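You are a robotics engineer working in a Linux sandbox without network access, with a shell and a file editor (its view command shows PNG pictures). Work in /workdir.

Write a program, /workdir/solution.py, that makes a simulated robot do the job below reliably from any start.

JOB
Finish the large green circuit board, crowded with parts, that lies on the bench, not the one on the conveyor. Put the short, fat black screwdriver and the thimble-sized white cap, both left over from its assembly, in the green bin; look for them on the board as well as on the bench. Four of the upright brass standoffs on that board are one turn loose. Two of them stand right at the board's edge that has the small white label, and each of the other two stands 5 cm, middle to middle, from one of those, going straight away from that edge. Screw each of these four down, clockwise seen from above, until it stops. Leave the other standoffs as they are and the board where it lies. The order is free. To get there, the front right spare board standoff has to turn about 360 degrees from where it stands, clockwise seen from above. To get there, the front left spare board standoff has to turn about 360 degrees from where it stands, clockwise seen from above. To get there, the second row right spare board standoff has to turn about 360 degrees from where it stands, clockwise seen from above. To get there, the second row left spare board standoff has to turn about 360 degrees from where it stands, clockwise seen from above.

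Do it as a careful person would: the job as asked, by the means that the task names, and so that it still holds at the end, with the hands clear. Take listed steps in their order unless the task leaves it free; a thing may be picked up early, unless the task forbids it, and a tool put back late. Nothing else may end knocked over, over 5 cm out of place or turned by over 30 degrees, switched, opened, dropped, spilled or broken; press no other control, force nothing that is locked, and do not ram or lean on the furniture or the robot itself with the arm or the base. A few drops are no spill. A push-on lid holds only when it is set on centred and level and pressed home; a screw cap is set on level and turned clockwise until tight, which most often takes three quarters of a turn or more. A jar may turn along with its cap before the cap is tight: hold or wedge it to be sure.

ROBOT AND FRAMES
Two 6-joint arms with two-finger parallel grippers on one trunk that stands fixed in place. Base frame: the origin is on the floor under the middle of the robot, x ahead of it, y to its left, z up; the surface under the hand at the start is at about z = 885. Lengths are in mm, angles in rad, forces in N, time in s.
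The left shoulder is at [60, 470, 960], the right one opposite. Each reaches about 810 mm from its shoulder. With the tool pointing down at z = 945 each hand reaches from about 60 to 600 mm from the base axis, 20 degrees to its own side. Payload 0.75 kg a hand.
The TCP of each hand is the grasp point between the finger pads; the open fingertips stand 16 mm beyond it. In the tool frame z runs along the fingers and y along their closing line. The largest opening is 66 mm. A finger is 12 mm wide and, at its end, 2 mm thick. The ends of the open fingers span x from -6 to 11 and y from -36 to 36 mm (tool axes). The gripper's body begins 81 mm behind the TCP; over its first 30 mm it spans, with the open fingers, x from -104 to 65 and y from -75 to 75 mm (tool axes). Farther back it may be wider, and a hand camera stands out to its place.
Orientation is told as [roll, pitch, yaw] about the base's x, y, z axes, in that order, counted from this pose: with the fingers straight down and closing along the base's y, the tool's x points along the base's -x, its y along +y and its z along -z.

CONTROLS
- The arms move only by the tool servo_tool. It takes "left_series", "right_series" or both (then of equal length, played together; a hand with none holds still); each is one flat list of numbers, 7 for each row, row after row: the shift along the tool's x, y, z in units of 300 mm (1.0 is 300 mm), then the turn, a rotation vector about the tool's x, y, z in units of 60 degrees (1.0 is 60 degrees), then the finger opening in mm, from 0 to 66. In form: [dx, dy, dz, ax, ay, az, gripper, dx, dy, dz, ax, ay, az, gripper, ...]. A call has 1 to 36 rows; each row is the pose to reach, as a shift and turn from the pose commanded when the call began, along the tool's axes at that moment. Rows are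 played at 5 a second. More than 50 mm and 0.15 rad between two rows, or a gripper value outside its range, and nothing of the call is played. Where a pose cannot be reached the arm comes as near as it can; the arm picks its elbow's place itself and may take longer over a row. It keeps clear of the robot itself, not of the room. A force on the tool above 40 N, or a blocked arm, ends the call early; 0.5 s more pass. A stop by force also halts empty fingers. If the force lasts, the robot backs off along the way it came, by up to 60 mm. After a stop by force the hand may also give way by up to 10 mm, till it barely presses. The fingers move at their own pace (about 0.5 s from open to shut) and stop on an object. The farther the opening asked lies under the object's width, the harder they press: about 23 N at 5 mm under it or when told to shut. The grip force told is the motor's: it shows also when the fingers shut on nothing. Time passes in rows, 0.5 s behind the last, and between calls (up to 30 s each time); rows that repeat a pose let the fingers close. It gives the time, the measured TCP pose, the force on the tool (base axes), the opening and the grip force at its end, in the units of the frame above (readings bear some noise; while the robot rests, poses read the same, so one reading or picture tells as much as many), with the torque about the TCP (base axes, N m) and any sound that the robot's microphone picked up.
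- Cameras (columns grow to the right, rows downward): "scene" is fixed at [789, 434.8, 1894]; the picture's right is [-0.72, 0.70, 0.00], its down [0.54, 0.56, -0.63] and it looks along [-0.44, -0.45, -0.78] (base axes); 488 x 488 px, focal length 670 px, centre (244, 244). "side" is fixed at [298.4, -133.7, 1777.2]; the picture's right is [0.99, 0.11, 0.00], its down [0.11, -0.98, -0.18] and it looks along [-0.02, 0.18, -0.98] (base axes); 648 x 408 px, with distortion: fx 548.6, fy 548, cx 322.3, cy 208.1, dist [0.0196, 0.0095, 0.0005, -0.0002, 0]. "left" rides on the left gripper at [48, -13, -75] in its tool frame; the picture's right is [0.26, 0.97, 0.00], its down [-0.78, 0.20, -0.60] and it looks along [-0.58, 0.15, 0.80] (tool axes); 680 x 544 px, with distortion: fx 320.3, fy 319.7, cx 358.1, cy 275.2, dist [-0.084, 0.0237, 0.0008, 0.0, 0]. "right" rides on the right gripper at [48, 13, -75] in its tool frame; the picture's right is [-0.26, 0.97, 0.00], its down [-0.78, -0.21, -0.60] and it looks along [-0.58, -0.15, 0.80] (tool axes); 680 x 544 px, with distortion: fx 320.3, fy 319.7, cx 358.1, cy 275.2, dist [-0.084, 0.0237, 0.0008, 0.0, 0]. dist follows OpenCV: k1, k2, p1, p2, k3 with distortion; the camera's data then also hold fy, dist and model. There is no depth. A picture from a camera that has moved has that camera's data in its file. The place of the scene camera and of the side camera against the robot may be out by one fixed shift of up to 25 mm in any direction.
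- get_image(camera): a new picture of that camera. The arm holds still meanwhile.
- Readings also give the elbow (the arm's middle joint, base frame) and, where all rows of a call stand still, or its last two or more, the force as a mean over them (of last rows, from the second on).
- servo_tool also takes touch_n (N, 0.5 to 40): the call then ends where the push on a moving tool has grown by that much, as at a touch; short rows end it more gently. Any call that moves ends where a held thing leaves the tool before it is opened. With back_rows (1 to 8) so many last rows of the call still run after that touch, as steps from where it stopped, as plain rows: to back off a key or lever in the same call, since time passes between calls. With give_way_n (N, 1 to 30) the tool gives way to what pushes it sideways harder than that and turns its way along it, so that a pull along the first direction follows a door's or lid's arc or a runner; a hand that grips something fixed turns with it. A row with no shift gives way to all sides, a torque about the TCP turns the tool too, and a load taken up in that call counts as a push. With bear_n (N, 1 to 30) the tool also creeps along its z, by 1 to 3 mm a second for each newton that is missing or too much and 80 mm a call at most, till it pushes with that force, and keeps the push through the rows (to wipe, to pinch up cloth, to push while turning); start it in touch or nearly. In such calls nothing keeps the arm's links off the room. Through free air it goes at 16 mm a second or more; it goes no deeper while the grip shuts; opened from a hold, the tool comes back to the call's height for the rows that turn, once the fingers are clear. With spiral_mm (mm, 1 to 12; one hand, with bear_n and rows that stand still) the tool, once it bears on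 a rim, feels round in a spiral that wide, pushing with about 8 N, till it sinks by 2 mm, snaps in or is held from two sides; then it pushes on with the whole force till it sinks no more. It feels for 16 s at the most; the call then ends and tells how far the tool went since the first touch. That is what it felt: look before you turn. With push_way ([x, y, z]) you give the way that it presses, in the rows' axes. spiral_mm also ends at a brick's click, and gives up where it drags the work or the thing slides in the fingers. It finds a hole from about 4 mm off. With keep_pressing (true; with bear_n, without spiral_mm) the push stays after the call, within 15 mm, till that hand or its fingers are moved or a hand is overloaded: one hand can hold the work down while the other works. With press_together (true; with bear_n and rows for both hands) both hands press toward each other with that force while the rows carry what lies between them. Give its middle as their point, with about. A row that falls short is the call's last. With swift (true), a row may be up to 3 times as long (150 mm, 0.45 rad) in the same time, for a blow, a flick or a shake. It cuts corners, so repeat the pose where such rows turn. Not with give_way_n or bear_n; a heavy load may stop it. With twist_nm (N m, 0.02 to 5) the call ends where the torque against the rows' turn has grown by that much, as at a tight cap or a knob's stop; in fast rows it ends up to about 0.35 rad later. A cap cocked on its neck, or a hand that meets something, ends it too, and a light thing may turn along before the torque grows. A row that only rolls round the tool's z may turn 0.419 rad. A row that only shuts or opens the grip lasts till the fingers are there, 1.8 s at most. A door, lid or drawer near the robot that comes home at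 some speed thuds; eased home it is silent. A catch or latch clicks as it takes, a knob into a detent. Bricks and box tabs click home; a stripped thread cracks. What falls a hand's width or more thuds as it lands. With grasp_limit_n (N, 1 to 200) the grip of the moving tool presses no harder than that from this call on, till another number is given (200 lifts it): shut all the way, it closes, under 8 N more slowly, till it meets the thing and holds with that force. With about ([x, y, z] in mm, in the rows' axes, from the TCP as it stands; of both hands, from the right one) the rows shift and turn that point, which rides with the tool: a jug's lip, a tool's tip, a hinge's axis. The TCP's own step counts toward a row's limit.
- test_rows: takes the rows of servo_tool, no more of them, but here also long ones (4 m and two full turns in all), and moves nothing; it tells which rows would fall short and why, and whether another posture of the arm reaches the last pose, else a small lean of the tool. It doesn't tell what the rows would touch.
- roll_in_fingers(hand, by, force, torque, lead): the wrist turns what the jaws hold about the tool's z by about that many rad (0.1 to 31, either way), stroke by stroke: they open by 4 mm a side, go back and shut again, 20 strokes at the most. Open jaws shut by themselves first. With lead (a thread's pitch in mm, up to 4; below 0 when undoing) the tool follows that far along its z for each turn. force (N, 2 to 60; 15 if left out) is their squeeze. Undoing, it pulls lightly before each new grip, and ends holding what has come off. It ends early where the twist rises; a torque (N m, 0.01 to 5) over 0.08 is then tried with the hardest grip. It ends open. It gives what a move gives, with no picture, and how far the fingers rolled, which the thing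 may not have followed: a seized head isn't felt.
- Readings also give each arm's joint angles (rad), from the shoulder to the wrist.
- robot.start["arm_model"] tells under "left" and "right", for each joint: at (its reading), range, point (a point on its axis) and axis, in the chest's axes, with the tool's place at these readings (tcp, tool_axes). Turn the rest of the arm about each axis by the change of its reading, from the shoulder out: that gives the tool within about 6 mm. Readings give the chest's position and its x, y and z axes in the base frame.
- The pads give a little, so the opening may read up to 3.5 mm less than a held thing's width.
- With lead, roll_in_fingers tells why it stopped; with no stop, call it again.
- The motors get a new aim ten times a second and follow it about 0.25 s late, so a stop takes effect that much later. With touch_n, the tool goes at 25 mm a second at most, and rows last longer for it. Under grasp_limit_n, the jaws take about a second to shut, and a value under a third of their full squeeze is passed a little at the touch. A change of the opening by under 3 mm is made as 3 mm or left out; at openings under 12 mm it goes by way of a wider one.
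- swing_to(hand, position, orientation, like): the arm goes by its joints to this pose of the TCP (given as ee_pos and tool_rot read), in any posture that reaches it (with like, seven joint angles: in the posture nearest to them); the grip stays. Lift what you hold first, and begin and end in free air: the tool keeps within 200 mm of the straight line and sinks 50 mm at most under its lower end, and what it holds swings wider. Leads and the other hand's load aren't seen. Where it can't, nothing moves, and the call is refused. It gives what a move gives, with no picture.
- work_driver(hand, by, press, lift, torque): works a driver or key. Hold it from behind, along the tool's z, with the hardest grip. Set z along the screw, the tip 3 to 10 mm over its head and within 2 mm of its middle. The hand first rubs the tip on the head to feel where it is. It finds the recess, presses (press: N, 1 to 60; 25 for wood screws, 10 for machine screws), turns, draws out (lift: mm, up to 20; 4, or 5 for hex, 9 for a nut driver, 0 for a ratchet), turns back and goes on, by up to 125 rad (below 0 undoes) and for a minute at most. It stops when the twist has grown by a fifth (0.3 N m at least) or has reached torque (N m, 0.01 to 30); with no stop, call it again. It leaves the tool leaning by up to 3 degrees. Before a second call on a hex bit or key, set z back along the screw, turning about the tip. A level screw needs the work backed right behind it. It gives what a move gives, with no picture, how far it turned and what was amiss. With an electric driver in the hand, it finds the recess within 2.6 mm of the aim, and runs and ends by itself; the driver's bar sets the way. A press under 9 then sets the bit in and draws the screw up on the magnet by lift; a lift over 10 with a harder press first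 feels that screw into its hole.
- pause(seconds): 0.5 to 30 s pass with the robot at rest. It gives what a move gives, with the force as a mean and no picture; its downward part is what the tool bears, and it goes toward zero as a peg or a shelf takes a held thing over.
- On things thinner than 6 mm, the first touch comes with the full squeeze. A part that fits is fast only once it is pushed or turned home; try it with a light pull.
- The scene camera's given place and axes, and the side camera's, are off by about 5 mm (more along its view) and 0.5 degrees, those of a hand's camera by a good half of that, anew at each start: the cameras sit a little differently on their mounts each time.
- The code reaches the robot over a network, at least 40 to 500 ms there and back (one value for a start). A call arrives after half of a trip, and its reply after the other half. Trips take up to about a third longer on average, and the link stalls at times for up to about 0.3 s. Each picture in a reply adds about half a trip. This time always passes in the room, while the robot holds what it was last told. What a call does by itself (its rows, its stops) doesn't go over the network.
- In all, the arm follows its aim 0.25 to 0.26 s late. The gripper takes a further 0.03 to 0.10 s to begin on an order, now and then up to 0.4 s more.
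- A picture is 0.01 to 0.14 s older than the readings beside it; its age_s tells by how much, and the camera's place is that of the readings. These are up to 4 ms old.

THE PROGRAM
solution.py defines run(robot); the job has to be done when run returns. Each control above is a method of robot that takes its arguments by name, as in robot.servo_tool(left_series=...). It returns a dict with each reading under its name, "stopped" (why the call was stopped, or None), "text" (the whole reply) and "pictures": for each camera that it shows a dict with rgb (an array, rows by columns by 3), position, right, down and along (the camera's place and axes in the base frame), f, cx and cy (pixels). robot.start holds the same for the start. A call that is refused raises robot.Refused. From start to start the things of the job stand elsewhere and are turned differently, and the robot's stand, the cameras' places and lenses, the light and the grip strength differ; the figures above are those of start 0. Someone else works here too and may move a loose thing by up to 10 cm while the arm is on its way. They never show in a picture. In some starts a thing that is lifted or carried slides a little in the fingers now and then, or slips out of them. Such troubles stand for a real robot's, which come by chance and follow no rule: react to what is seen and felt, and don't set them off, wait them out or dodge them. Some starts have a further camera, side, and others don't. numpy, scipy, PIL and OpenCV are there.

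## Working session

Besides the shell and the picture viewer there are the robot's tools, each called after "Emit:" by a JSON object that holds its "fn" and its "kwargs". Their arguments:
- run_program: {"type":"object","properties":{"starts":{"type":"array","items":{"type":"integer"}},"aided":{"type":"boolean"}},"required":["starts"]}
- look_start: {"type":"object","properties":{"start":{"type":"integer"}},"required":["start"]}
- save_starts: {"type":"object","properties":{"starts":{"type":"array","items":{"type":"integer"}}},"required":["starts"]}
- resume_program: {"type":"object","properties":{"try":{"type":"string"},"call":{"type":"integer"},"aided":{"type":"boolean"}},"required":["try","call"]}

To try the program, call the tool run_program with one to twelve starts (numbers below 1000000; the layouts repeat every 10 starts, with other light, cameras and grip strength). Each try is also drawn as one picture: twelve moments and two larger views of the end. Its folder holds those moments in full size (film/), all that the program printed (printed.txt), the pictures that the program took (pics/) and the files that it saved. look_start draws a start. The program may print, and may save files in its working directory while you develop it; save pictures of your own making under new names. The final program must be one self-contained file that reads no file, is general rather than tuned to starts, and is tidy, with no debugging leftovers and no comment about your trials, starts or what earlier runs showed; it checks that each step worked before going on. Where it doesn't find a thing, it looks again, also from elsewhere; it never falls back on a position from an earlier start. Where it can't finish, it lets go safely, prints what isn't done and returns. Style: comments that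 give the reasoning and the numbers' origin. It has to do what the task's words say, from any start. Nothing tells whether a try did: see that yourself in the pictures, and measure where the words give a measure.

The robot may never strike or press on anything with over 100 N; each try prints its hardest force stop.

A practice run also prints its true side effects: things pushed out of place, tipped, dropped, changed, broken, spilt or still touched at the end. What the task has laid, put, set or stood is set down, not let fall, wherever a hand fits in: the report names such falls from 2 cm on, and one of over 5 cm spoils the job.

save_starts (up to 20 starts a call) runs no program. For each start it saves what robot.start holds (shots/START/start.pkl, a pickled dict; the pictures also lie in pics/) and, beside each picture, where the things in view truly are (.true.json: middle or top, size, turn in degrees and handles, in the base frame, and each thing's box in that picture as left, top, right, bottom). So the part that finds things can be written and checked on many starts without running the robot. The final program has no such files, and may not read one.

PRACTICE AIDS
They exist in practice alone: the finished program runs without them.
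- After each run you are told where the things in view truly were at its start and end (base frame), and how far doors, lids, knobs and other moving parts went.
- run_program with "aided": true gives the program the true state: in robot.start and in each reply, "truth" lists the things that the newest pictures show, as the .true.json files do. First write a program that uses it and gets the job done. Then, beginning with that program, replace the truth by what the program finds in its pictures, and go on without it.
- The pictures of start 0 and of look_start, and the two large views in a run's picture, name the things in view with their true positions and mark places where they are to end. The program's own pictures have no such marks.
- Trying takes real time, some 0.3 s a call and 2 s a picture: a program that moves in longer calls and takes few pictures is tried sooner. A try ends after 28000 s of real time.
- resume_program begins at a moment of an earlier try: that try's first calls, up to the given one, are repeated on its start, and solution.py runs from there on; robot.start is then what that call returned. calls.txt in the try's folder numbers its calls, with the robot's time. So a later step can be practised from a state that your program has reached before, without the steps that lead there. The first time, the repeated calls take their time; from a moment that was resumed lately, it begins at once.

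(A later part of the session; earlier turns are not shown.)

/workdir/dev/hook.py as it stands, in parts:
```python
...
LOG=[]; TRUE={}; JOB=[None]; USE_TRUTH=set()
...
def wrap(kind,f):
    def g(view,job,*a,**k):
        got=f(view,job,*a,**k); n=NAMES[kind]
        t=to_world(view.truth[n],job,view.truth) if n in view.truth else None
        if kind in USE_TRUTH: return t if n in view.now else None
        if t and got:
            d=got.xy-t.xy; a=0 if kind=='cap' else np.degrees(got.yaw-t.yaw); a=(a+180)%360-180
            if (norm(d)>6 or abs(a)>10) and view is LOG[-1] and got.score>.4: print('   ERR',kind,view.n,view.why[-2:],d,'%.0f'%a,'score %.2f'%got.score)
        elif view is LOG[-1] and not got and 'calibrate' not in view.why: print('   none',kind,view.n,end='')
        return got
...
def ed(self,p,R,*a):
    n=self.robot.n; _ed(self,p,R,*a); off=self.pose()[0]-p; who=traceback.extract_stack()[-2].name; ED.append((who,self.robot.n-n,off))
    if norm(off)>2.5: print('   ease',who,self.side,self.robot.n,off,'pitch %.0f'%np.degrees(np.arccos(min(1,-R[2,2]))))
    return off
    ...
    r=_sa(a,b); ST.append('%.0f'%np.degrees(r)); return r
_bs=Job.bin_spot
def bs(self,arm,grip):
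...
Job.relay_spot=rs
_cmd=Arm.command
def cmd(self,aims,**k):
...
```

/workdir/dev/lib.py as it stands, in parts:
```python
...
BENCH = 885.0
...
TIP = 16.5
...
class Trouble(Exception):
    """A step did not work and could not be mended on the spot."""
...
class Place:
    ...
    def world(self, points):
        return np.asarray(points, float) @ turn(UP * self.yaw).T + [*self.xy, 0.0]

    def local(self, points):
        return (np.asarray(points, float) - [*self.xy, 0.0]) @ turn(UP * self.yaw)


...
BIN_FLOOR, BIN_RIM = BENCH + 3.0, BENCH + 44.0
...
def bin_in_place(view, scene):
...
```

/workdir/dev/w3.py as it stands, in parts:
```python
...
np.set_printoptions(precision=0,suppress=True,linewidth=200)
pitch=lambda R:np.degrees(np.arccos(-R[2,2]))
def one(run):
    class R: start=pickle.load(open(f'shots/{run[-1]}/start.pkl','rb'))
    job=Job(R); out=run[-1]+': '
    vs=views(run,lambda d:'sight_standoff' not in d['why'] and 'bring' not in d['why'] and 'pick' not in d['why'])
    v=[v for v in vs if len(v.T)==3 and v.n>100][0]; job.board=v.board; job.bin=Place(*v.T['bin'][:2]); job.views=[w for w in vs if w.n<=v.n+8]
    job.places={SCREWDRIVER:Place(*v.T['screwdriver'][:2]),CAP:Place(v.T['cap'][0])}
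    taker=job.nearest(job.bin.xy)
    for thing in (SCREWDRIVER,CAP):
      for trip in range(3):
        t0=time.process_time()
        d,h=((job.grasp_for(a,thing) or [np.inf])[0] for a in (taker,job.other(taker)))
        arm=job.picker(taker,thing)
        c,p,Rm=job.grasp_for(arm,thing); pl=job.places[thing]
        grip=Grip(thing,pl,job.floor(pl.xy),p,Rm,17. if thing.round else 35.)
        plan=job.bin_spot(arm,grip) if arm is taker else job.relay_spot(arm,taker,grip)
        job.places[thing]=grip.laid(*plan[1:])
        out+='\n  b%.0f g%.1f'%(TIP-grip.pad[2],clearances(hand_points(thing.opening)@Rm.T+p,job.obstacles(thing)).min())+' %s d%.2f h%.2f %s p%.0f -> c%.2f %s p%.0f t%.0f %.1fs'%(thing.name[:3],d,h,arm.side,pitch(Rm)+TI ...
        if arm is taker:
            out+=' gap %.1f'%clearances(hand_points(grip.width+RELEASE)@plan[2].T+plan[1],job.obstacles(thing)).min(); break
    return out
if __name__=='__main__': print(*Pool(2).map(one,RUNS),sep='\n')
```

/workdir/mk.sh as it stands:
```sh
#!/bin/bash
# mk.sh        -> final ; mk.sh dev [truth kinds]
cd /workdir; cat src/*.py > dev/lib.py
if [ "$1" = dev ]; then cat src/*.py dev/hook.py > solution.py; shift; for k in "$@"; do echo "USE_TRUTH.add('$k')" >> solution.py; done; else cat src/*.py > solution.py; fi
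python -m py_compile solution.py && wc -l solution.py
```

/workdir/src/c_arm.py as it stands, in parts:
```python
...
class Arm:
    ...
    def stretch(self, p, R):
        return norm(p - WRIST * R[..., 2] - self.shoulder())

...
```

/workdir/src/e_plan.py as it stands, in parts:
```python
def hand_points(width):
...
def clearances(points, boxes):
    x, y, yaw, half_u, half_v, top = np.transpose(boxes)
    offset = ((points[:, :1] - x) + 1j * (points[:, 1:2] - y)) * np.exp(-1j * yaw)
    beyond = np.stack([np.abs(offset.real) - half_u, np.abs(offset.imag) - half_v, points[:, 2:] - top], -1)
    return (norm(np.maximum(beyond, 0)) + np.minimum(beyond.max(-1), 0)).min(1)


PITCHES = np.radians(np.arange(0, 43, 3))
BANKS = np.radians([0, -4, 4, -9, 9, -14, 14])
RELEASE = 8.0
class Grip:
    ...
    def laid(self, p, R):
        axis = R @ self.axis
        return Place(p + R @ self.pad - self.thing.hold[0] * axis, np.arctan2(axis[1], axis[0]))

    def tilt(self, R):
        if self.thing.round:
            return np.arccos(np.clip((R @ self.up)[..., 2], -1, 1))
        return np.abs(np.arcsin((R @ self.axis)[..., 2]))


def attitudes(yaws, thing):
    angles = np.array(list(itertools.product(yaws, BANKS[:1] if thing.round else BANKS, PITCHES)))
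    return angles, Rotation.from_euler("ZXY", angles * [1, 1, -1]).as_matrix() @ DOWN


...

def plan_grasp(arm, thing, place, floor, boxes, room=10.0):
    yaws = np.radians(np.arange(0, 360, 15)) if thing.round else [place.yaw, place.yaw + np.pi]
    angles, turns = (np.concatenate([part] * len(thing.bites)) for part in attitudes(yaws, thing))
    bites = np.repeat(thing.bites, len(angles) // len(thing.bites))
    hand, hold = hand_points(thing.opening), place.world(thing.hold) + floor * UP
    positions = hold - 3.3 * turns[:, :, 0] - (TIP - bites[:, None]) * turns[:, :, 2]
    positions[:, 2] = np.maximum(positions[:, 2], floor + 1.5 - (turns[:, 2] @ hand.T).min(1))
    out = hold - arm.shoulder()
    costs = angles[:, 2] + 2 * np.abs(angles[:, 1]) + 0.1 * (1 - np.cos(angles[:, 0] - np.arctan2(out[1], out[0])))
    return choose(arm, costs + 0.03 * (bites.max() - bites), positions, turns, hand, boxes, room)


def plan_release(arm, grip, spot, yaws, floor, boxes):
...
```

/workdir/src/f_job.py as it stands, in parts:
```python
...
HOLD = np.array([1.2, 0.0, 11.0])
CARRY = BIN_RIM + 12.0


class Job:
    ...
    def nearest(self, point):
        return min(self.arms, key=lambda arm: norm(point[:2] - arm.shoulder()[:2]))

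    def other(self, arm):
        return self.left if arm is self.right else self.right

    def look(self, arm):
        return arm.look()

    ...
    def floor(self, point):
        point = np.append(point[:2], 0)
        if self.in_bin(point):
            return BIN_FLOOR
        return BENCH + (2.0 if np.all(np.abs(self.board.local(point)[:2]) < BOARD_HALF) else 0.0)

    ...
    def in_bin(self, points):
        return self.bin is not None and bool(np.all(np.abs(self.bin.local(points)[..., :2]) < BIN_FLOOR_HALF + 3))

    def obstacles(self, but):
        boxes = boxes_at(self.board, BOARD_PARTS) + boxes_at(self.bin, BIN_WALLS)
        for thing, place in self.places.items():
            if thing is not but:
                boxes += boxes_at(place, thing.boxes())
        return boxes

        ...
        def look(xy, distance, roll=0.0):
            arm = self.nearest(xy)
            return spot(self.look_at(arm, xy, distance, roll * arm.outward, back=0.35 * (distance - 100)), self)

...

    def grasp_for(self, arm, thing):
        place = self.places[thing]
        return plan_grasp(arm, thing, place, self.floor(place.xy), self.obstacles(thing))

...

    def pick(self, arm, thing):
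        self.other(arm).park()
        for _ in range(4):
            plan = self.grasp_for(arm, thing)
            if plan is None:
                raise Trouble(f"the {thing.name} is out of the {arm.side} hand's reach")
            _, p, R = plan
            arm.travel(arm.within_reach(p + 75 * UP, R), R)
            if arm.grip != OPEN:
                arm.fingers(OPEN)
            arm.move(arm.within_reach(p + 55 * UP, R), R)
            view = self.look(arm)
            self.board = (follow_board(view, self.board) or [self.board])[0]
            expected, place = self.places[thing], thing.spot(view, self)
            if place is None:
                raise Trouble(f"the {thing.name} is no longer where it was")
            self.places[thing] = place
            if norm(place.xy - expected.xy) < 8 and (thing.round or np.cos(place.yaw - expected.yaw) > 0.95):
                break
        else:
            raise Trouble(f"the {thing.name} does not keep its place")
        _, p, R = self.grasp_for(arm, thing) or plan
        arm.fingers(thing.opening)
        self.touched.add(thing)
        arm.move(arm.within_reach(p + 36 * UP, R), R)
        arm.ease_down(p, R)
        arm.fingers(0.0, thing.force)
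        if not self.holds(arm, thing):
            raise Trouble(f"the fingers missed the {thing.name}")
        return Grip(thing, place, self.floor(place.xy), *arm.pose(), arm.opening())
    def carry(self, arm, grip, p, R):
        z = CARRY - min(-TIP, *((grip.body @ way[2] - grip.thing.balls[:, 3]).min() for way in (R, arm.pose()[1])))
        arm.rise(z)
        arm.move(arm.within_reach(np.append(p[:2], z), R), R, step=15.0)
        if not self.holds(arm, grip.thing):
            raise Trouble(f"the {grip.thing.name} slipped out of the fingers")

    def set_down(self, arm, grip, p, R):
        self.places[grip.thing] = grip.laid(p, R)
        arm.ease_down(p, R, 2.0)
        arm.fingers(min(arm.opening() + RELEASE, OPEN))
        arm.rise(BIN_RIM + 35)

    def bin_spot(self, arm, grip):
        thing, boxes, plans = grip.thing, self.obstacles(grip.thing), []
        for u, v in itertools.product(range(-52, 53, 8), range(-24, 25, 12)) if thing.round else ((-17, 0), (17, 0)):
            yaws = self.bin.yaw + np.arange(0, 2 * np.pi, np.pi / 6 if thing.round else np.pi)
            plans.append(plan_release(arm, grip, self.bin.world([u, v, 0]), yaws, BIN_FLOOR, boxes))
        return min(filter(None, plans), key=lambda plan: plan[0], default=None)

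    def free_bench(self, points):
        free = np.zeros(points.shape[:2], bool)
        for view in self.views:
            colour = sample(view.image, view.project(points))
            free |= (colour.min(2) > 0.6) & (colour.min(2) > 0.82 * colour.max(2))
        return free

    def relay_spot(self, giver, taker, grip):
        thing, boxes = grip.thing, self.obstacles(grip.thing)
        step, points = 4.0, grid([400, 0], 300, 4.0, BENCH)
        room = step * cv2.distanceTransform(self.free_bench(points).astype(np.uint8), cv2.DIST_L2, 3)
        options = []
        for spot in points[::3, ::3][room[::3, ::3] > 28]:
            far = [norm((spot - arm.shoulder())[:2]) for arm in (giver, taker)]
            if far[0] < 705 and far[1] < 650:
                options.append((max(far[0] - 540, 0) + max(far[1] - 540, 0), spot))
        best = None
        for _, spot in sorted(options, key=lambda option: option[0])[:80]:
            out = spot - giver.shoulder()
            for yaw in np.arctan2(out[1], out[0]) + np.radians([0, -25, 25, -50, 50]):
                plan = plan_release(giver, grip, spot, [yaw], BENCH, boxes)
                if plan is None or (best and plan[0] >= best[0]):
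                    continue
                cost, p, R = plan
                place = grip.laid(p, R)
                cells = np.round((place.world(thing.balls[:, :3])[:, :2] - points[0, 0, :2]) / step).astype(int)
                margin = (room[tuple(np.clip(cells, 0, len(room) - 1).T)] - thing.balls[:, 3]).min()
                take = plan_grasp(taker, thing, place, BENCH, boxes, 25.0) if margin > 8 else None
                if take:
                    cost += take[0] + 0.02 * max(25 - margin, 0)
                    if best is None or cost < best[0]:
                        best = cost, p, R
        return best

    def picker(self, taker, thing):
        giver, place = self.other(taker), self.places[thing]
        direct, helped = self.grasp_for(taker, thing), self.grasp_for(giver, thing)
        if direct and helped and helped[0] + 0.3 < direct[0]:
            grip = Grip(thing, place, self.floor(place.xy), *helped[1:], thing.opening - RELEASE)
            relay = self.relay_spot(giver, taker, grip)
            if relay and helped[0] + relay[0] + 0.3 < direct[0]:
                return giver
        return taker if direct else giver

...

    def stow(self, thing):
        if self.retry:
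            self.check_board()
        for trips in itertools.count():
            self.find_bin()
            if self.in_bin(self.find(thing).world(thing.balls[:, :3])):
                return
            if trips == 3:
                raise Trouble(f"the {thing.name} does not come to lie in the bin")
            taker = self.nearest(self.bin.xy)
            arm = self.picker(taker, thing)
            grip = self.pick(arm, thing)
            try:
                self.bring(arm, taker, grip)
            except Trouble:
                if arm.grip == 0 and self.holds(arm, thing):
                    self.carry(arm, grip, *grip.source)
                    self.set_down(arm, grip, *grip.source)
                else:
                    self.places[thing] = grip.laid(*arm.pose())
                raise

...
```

```bash
cd /workdir; python - <<'E'
s=open('src/e_plan.py').read()
s=s.replace("""def attitudes(yaws, thing):
    angles = np.array(list(itertools.product(yaws, BANKS[:1] if thing.round else BANKS, PITCHES)))""","""def attitudes(yaws, thing, lean=0.0):
    angles = np.array(list(itertools.product(yaws, BANKS[:1] if thing.round else BANKS, PITCHES[PITCHES >= lean])))""")
s=s.replace("def plan_grasp(arm, thing, place, floor, boxes, room=10.0):","def plan_grasp(arm, thing, place, floor, boxes, lean=0.0, room=10.0):")
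s=s.replace("for part in attitudes(yaws, thing))\n    bites","for part in attitudes(yaws, thing, lean))\n    bites")
s=s.replace("def plan_grasp(","""def cheapest(plans):
    return min(filter(None, plans), key=lambda plan: plan[0], default=None)


def plan_grasp(""")
open('src/e_plan.py','w').write(s)
s=open('src/f_job.py').read()
s=s.replace("""    def grasp_for(self, arm, thing):
        place = self.places[thing]
        return plan_grasp(arm, thing, place, self.floor(place.xy), self.obstacles(thing))""","""    def grasp_for(self, arm, thing, lean):
        place = self.places[thing]
        return plan_grasp(arm, thing, place, self.floor(place.xy), self.obstacles(thing), lean)""")
s=s.replace("def pick(self, arm, thing):","def pick(self, arm, thing, lean):").replace("self.grasp_for(arm, thing)\n            if plan","self.grasp_for(arm, thing, lean)\n            if plan").replace("self.grasp_for(arm, thing) or plan","self.grasp_for(arm, thing, lean) or plan")
old=s[s.index("    def bin_spot("):s.index("    def free_bench(")]
new='''    def bin_spot(self, arm, grip):
        if grip.thing.round:
            spots, yaws = itertools.product(range(-52, 53, 8), range(-24, 25, 12)), np.arange(0, 360, 30)
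        else:
            spots, yaws = [(-17, 0), (17, 0)], np.add.outer([0, 180], [0, -12, 12, -24, 24]).ravel()
        boxes, yaws = self.obstacles(grip.thing), self.bin.yaw + np.radians(yaws)
        return cheapest(plan_release(arm, grip, self.bin.world([u, v, 0]), yaws, BIN_FLOOR, boxes) for u, v in spots)

'''
s=s.replace(old,new)
s=s.replace("plan_grasp(taker, thing, place, BENCH, boxes, 25.0)","plan_grasp(taker, thing, place, BENCH, boxes, room=25.0)")
s=s.replace("if plan is None or (best and plan[0] >= best[0]):","if plan is None or (best and plan[0] + RELAY >= best[0]):")
s=s.replace("cost += take[0] + 0.02","cost += RELAY + take[0] + 0.02")
s=s.replace("CARRY = BIN_RIM + 12.0\n","CARRY = BIN_RIM + 12.0\nRELAY = 0.6\n")
old=s[s.index("    def picker("):s.index("    def stow(")]
new='''    def destination(self, arm, grip):
        plan = self.bin_spot(arm, grip)
        if arm is self.nearest(self.bin.xy) or (plan and plan[0] < RELAY):
            return plan
        return cheapest([plan, self.relay_spot(arm, self.other(arm), grip)])

    def route(self, thing):
        place, best, tried = self.places[thing], None, set()
        for lean, arm in itertools.product(np.radians([0, 14, 23, 32]), self.arms):
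            grasp = self.grasp_for(arm, thing, lean)
            if grasp is None or grasp[0] in tried or (best and grasp[0] >= best[0]):
                continue
            tried.add(grasp[0])
            grip = Grip(thing, place, self.floor(place.xy), *grasp[1:], thing.width[1] - 4)
            onward = self.bin_spot(arm, grip) if lean else self.destination(arm, grip)
            best = cheapest([best, onward and (grasp[0] + onward[0], arm, lean)])
        if best is None:
            raise Trouble(f"neither hand can bring the {thing.name} to the bin")
        return best[1:]

    def bring(self, arm, grip):
        plan = self.destination(arm, grip)
        if plan is None:
            raise Trouble(f"there is no room to set the {grip.thing.name} down")
        _, p, R = plan
        self.carry(arm, grip, p, R)
        if self.in_bin(p + R @ grip.middle) and not bin_in_place(self.look(arm), self):
            raise Trouble("the bin is no longer where it was")
        self.set_down(arm, grip, p, R)

'''
s=s.replace(old,new)
s=s.replace("""            taker = self.nearest(self.bin.xy)
            arm = self.picker(taker, thing)
            grip = self.pick(arm, thing)
""","""            arm, lean = self.route(thing)
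            grip = self.pick(arm, thing, lean)
""").replace("self.bring(arm, taker, grip)","self.bring(arm, grip)")
open('src/f_job.py','w').write(s)
s=open('dev/w3.py').read()
old=s[s.index("        d,h=("):s.index("    return out")]
new='''        arm,lean=job.route(thing)
        c,p,Rm=job.grasp_for(arm,thing,lean); pl=job.places[thing]
        grip=Grip(thing,pl,job.floor(pl.xy),p,Rm,17. if thing.round else 35.)
        plan=job.destination(arm,grip); inb=job.in_bin(plan[1]+plan[2]@grip.middle)
        job.places[thing]=grip.laid(*plan[1:])
        out+='\\n  b%.0f g%.1f'%(TIP-grip.pad[2],clearances(hand_points(thing.opening)@Rm.T+p,job.obstacles(thing)).min())+' %s c%.2f %s p%.0f -> c%.2f %s p%.0f t%.0f y%.0f %.1fs'%(thing.name[:3],c,arm.side,pitch(Rm),plan[0],job.bin.local([*job.places[thing].xy,0])[:2] if inb else plan[1][:2],pitch(plan[2]),np.degrees(grip.tilt(plan[2])),np.degrees(job.places[thing].yaw-job.bin.yaw)%180,time.process_time()-t0)
        if inb:
            out+=' gap %.1f st %.0f'%(clearances(hand_points(grip.width+RELEASE)@plan[2].T+plan[1],job.obstacles(thing)).min(),arm.stretch(*plan[1:])); break
'''
open('dev/w3.py','w').write(s.replace(old,new).replace("np.arccos(-R[2,2])","np.arccos(min(1,-R[2,2]))"))
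E
./mk.sh dev; time python dev/w3.py
```

```text
1355 solution.py
0: 
  b5 g0.4 scr c2.24 right p43 -> c0.80 [ 7. -0.] p21 t21 y0 2.2s gap 7.7 st 434
  b4 g19.1 cap c0.26 right p15 -> c0.32 [52.  0.] p3 t12 y134 14.4s gap 10.7 st 519
1: 
  b5 g2.4 scr c0.78 left p4 -> c0.63 [269. -34.] p0 t0 y180 8.2s
  b11 g49.3 scr c0.01 right p0 -> c0.30 [ 9. -0.] p0 t0 y0 4.3s gap 6.0 st 456
  b4 g10.6 cap c0.28 right p15 -> c0.39 [51. -0.] p0 t15 y134 19.4s gap 10.0 st 490
2: 
  b8 g0.6 scr c1.09 left p15 -> c0.92 [-41.   0.] p33 t18 y0 3.6s gap 6.7 st 567
  b4 g28.9 cap c0.26 right p15 -> c0.18 [52. -0.] p15 t0 y135 10.3s gap 11.1 st 500
3: 
  b5 g3.0 scr c1.02 right p27 -> c0.57 [-8.  0.] p15 t12 y0 4.4s gap 7.8 st 367
  b4 g39.7 cap c0.00 right p0 -> c0.03 [-52.  -0.] p0 t0 y135 4.6s gap 11.4 st 329
4: 
  b8 g1.8 scr c0.65 left p0 -> c0.80 [333. -11.] p3 t3 y91 5.0s
  b11 g28.8 scr c0.05 right p0 -> c0.30 [-9. -0.] p0 t0 y0 3.0s gap 6.0 st 534
  b4 g13.3 cap c0.41 left p21 -> c0.78 [328.   1.] p21 t0 y111 10.0s
  b4 g28.3 cap c0.00 right p0 -> c0.31 [-52.  -0.] p3 t3 y80 9.0s gap 9.5 st 572
5: 
  b5 g2.1 scr c0.84 left p4 -> c0.50 [-42.  -0.] p9 t9 y180 0.8s gap 8.2 st 569
  b4 g10.6 cap c0.47 right p27 -> c0.40 [52. -0.] p18 t9 y135 16.6s gap 10.7 st 511
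6: 
  b8 g1.6 scr c0.66 left p0 -> c0.98 [263. -81.] p12 t12 y103 8.0s
  b11 g34.8 scr c0.03 right p0 -> c0.30 [-43.  -0.] p0 t0 y180 5.2s gap 6.0 st 349
  b4 g22.6 cap c0.11 right p6 -> c0.10 [52. -0.] p6 t0 y135 8.5s gap 12.4 st 401
7: 
  b8 g2.1 scr c0.59 left p0 -> c1.09 [316. -68.] p15 t15 y148 5.6s
  b11 g47.5 scr c0.02 right p0 -> c0.30 [43.  0.] p0 t0 y0 4.6s gap 6.0 st 475
  b4 g18.5 cap c0.37 right p21 -> c0.29 [-52.  -0.] p18 t3 y135 20.2s gap 10.5 st 469
8: 
  b5 g3.0 scr c1.18 right p27 -> c0.57 [42.  0.] p15 t12 y0 4.0s gap 7.8 st 363
  b4 g88.0 cap c0.00 right p0 -> c0.00 [-52.   0.] p0 t0 y150 4.6s gap 12.4 st 377
9: 
  b5 g3.0 scr c0.92 right p21 -> c0.48 [8. 0.] p12 t9 y0 4.7s gap 8.0 st 418
  b4 g12.6 cap c0.01 right p0 -> c0.13 [52.  0.] p0 t0 y105 8.1s gap 9.5 st 492
real	1m43.184s
user	3m11.148s
sys	0m0.880s
```

```bash
cd /workdir; sed -i 's/^RELAY = 0.6/RELAY = 0.8/; s/(best and grasp\[0\] >= best\[0\])/(best and grasp[0] + 0.2 >= best[0])/' src/f_job.py; python - <<'E'
s=open('/workdir/dev/hook.py').read()
old=s[s.index("_bs=Job.bin_spot"):s.index("_cmd=Arm.command")]
new='''_sdn=Job.set_down
def sdn(self,arm,grip,p,R):
    pt=lambda R:np.degrees(np.arccos(min(1,-R[2,2])))
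    print('\\n  ',grip.thing.name[:3],arm.side,'w%.0f b%.0f p%.0f ->'%(grip.width,TIP-grip.pad[2],pt(grip.source[1])),np.int32(p[:2]),'p%.0f t%.0f'%(pt(R),np.degrees(grip.tilt(R))),end=''); return _sdn(self,arm,grip,p,R)
Job.set_down=sdn
'''
s=s.replace(old,new).replace("elif view is LOG[-1] and not got and 'calibrate' not in view.why","elif view is LOG[-1] and not got and 'calibrate' not in view.why and 'sight_standoff' not in view.why and kind!='bin'")
open('/workdir/dev/hook.py','w').write(s)
E
./mk.sh dev
```

```text
1352 solution.py
```

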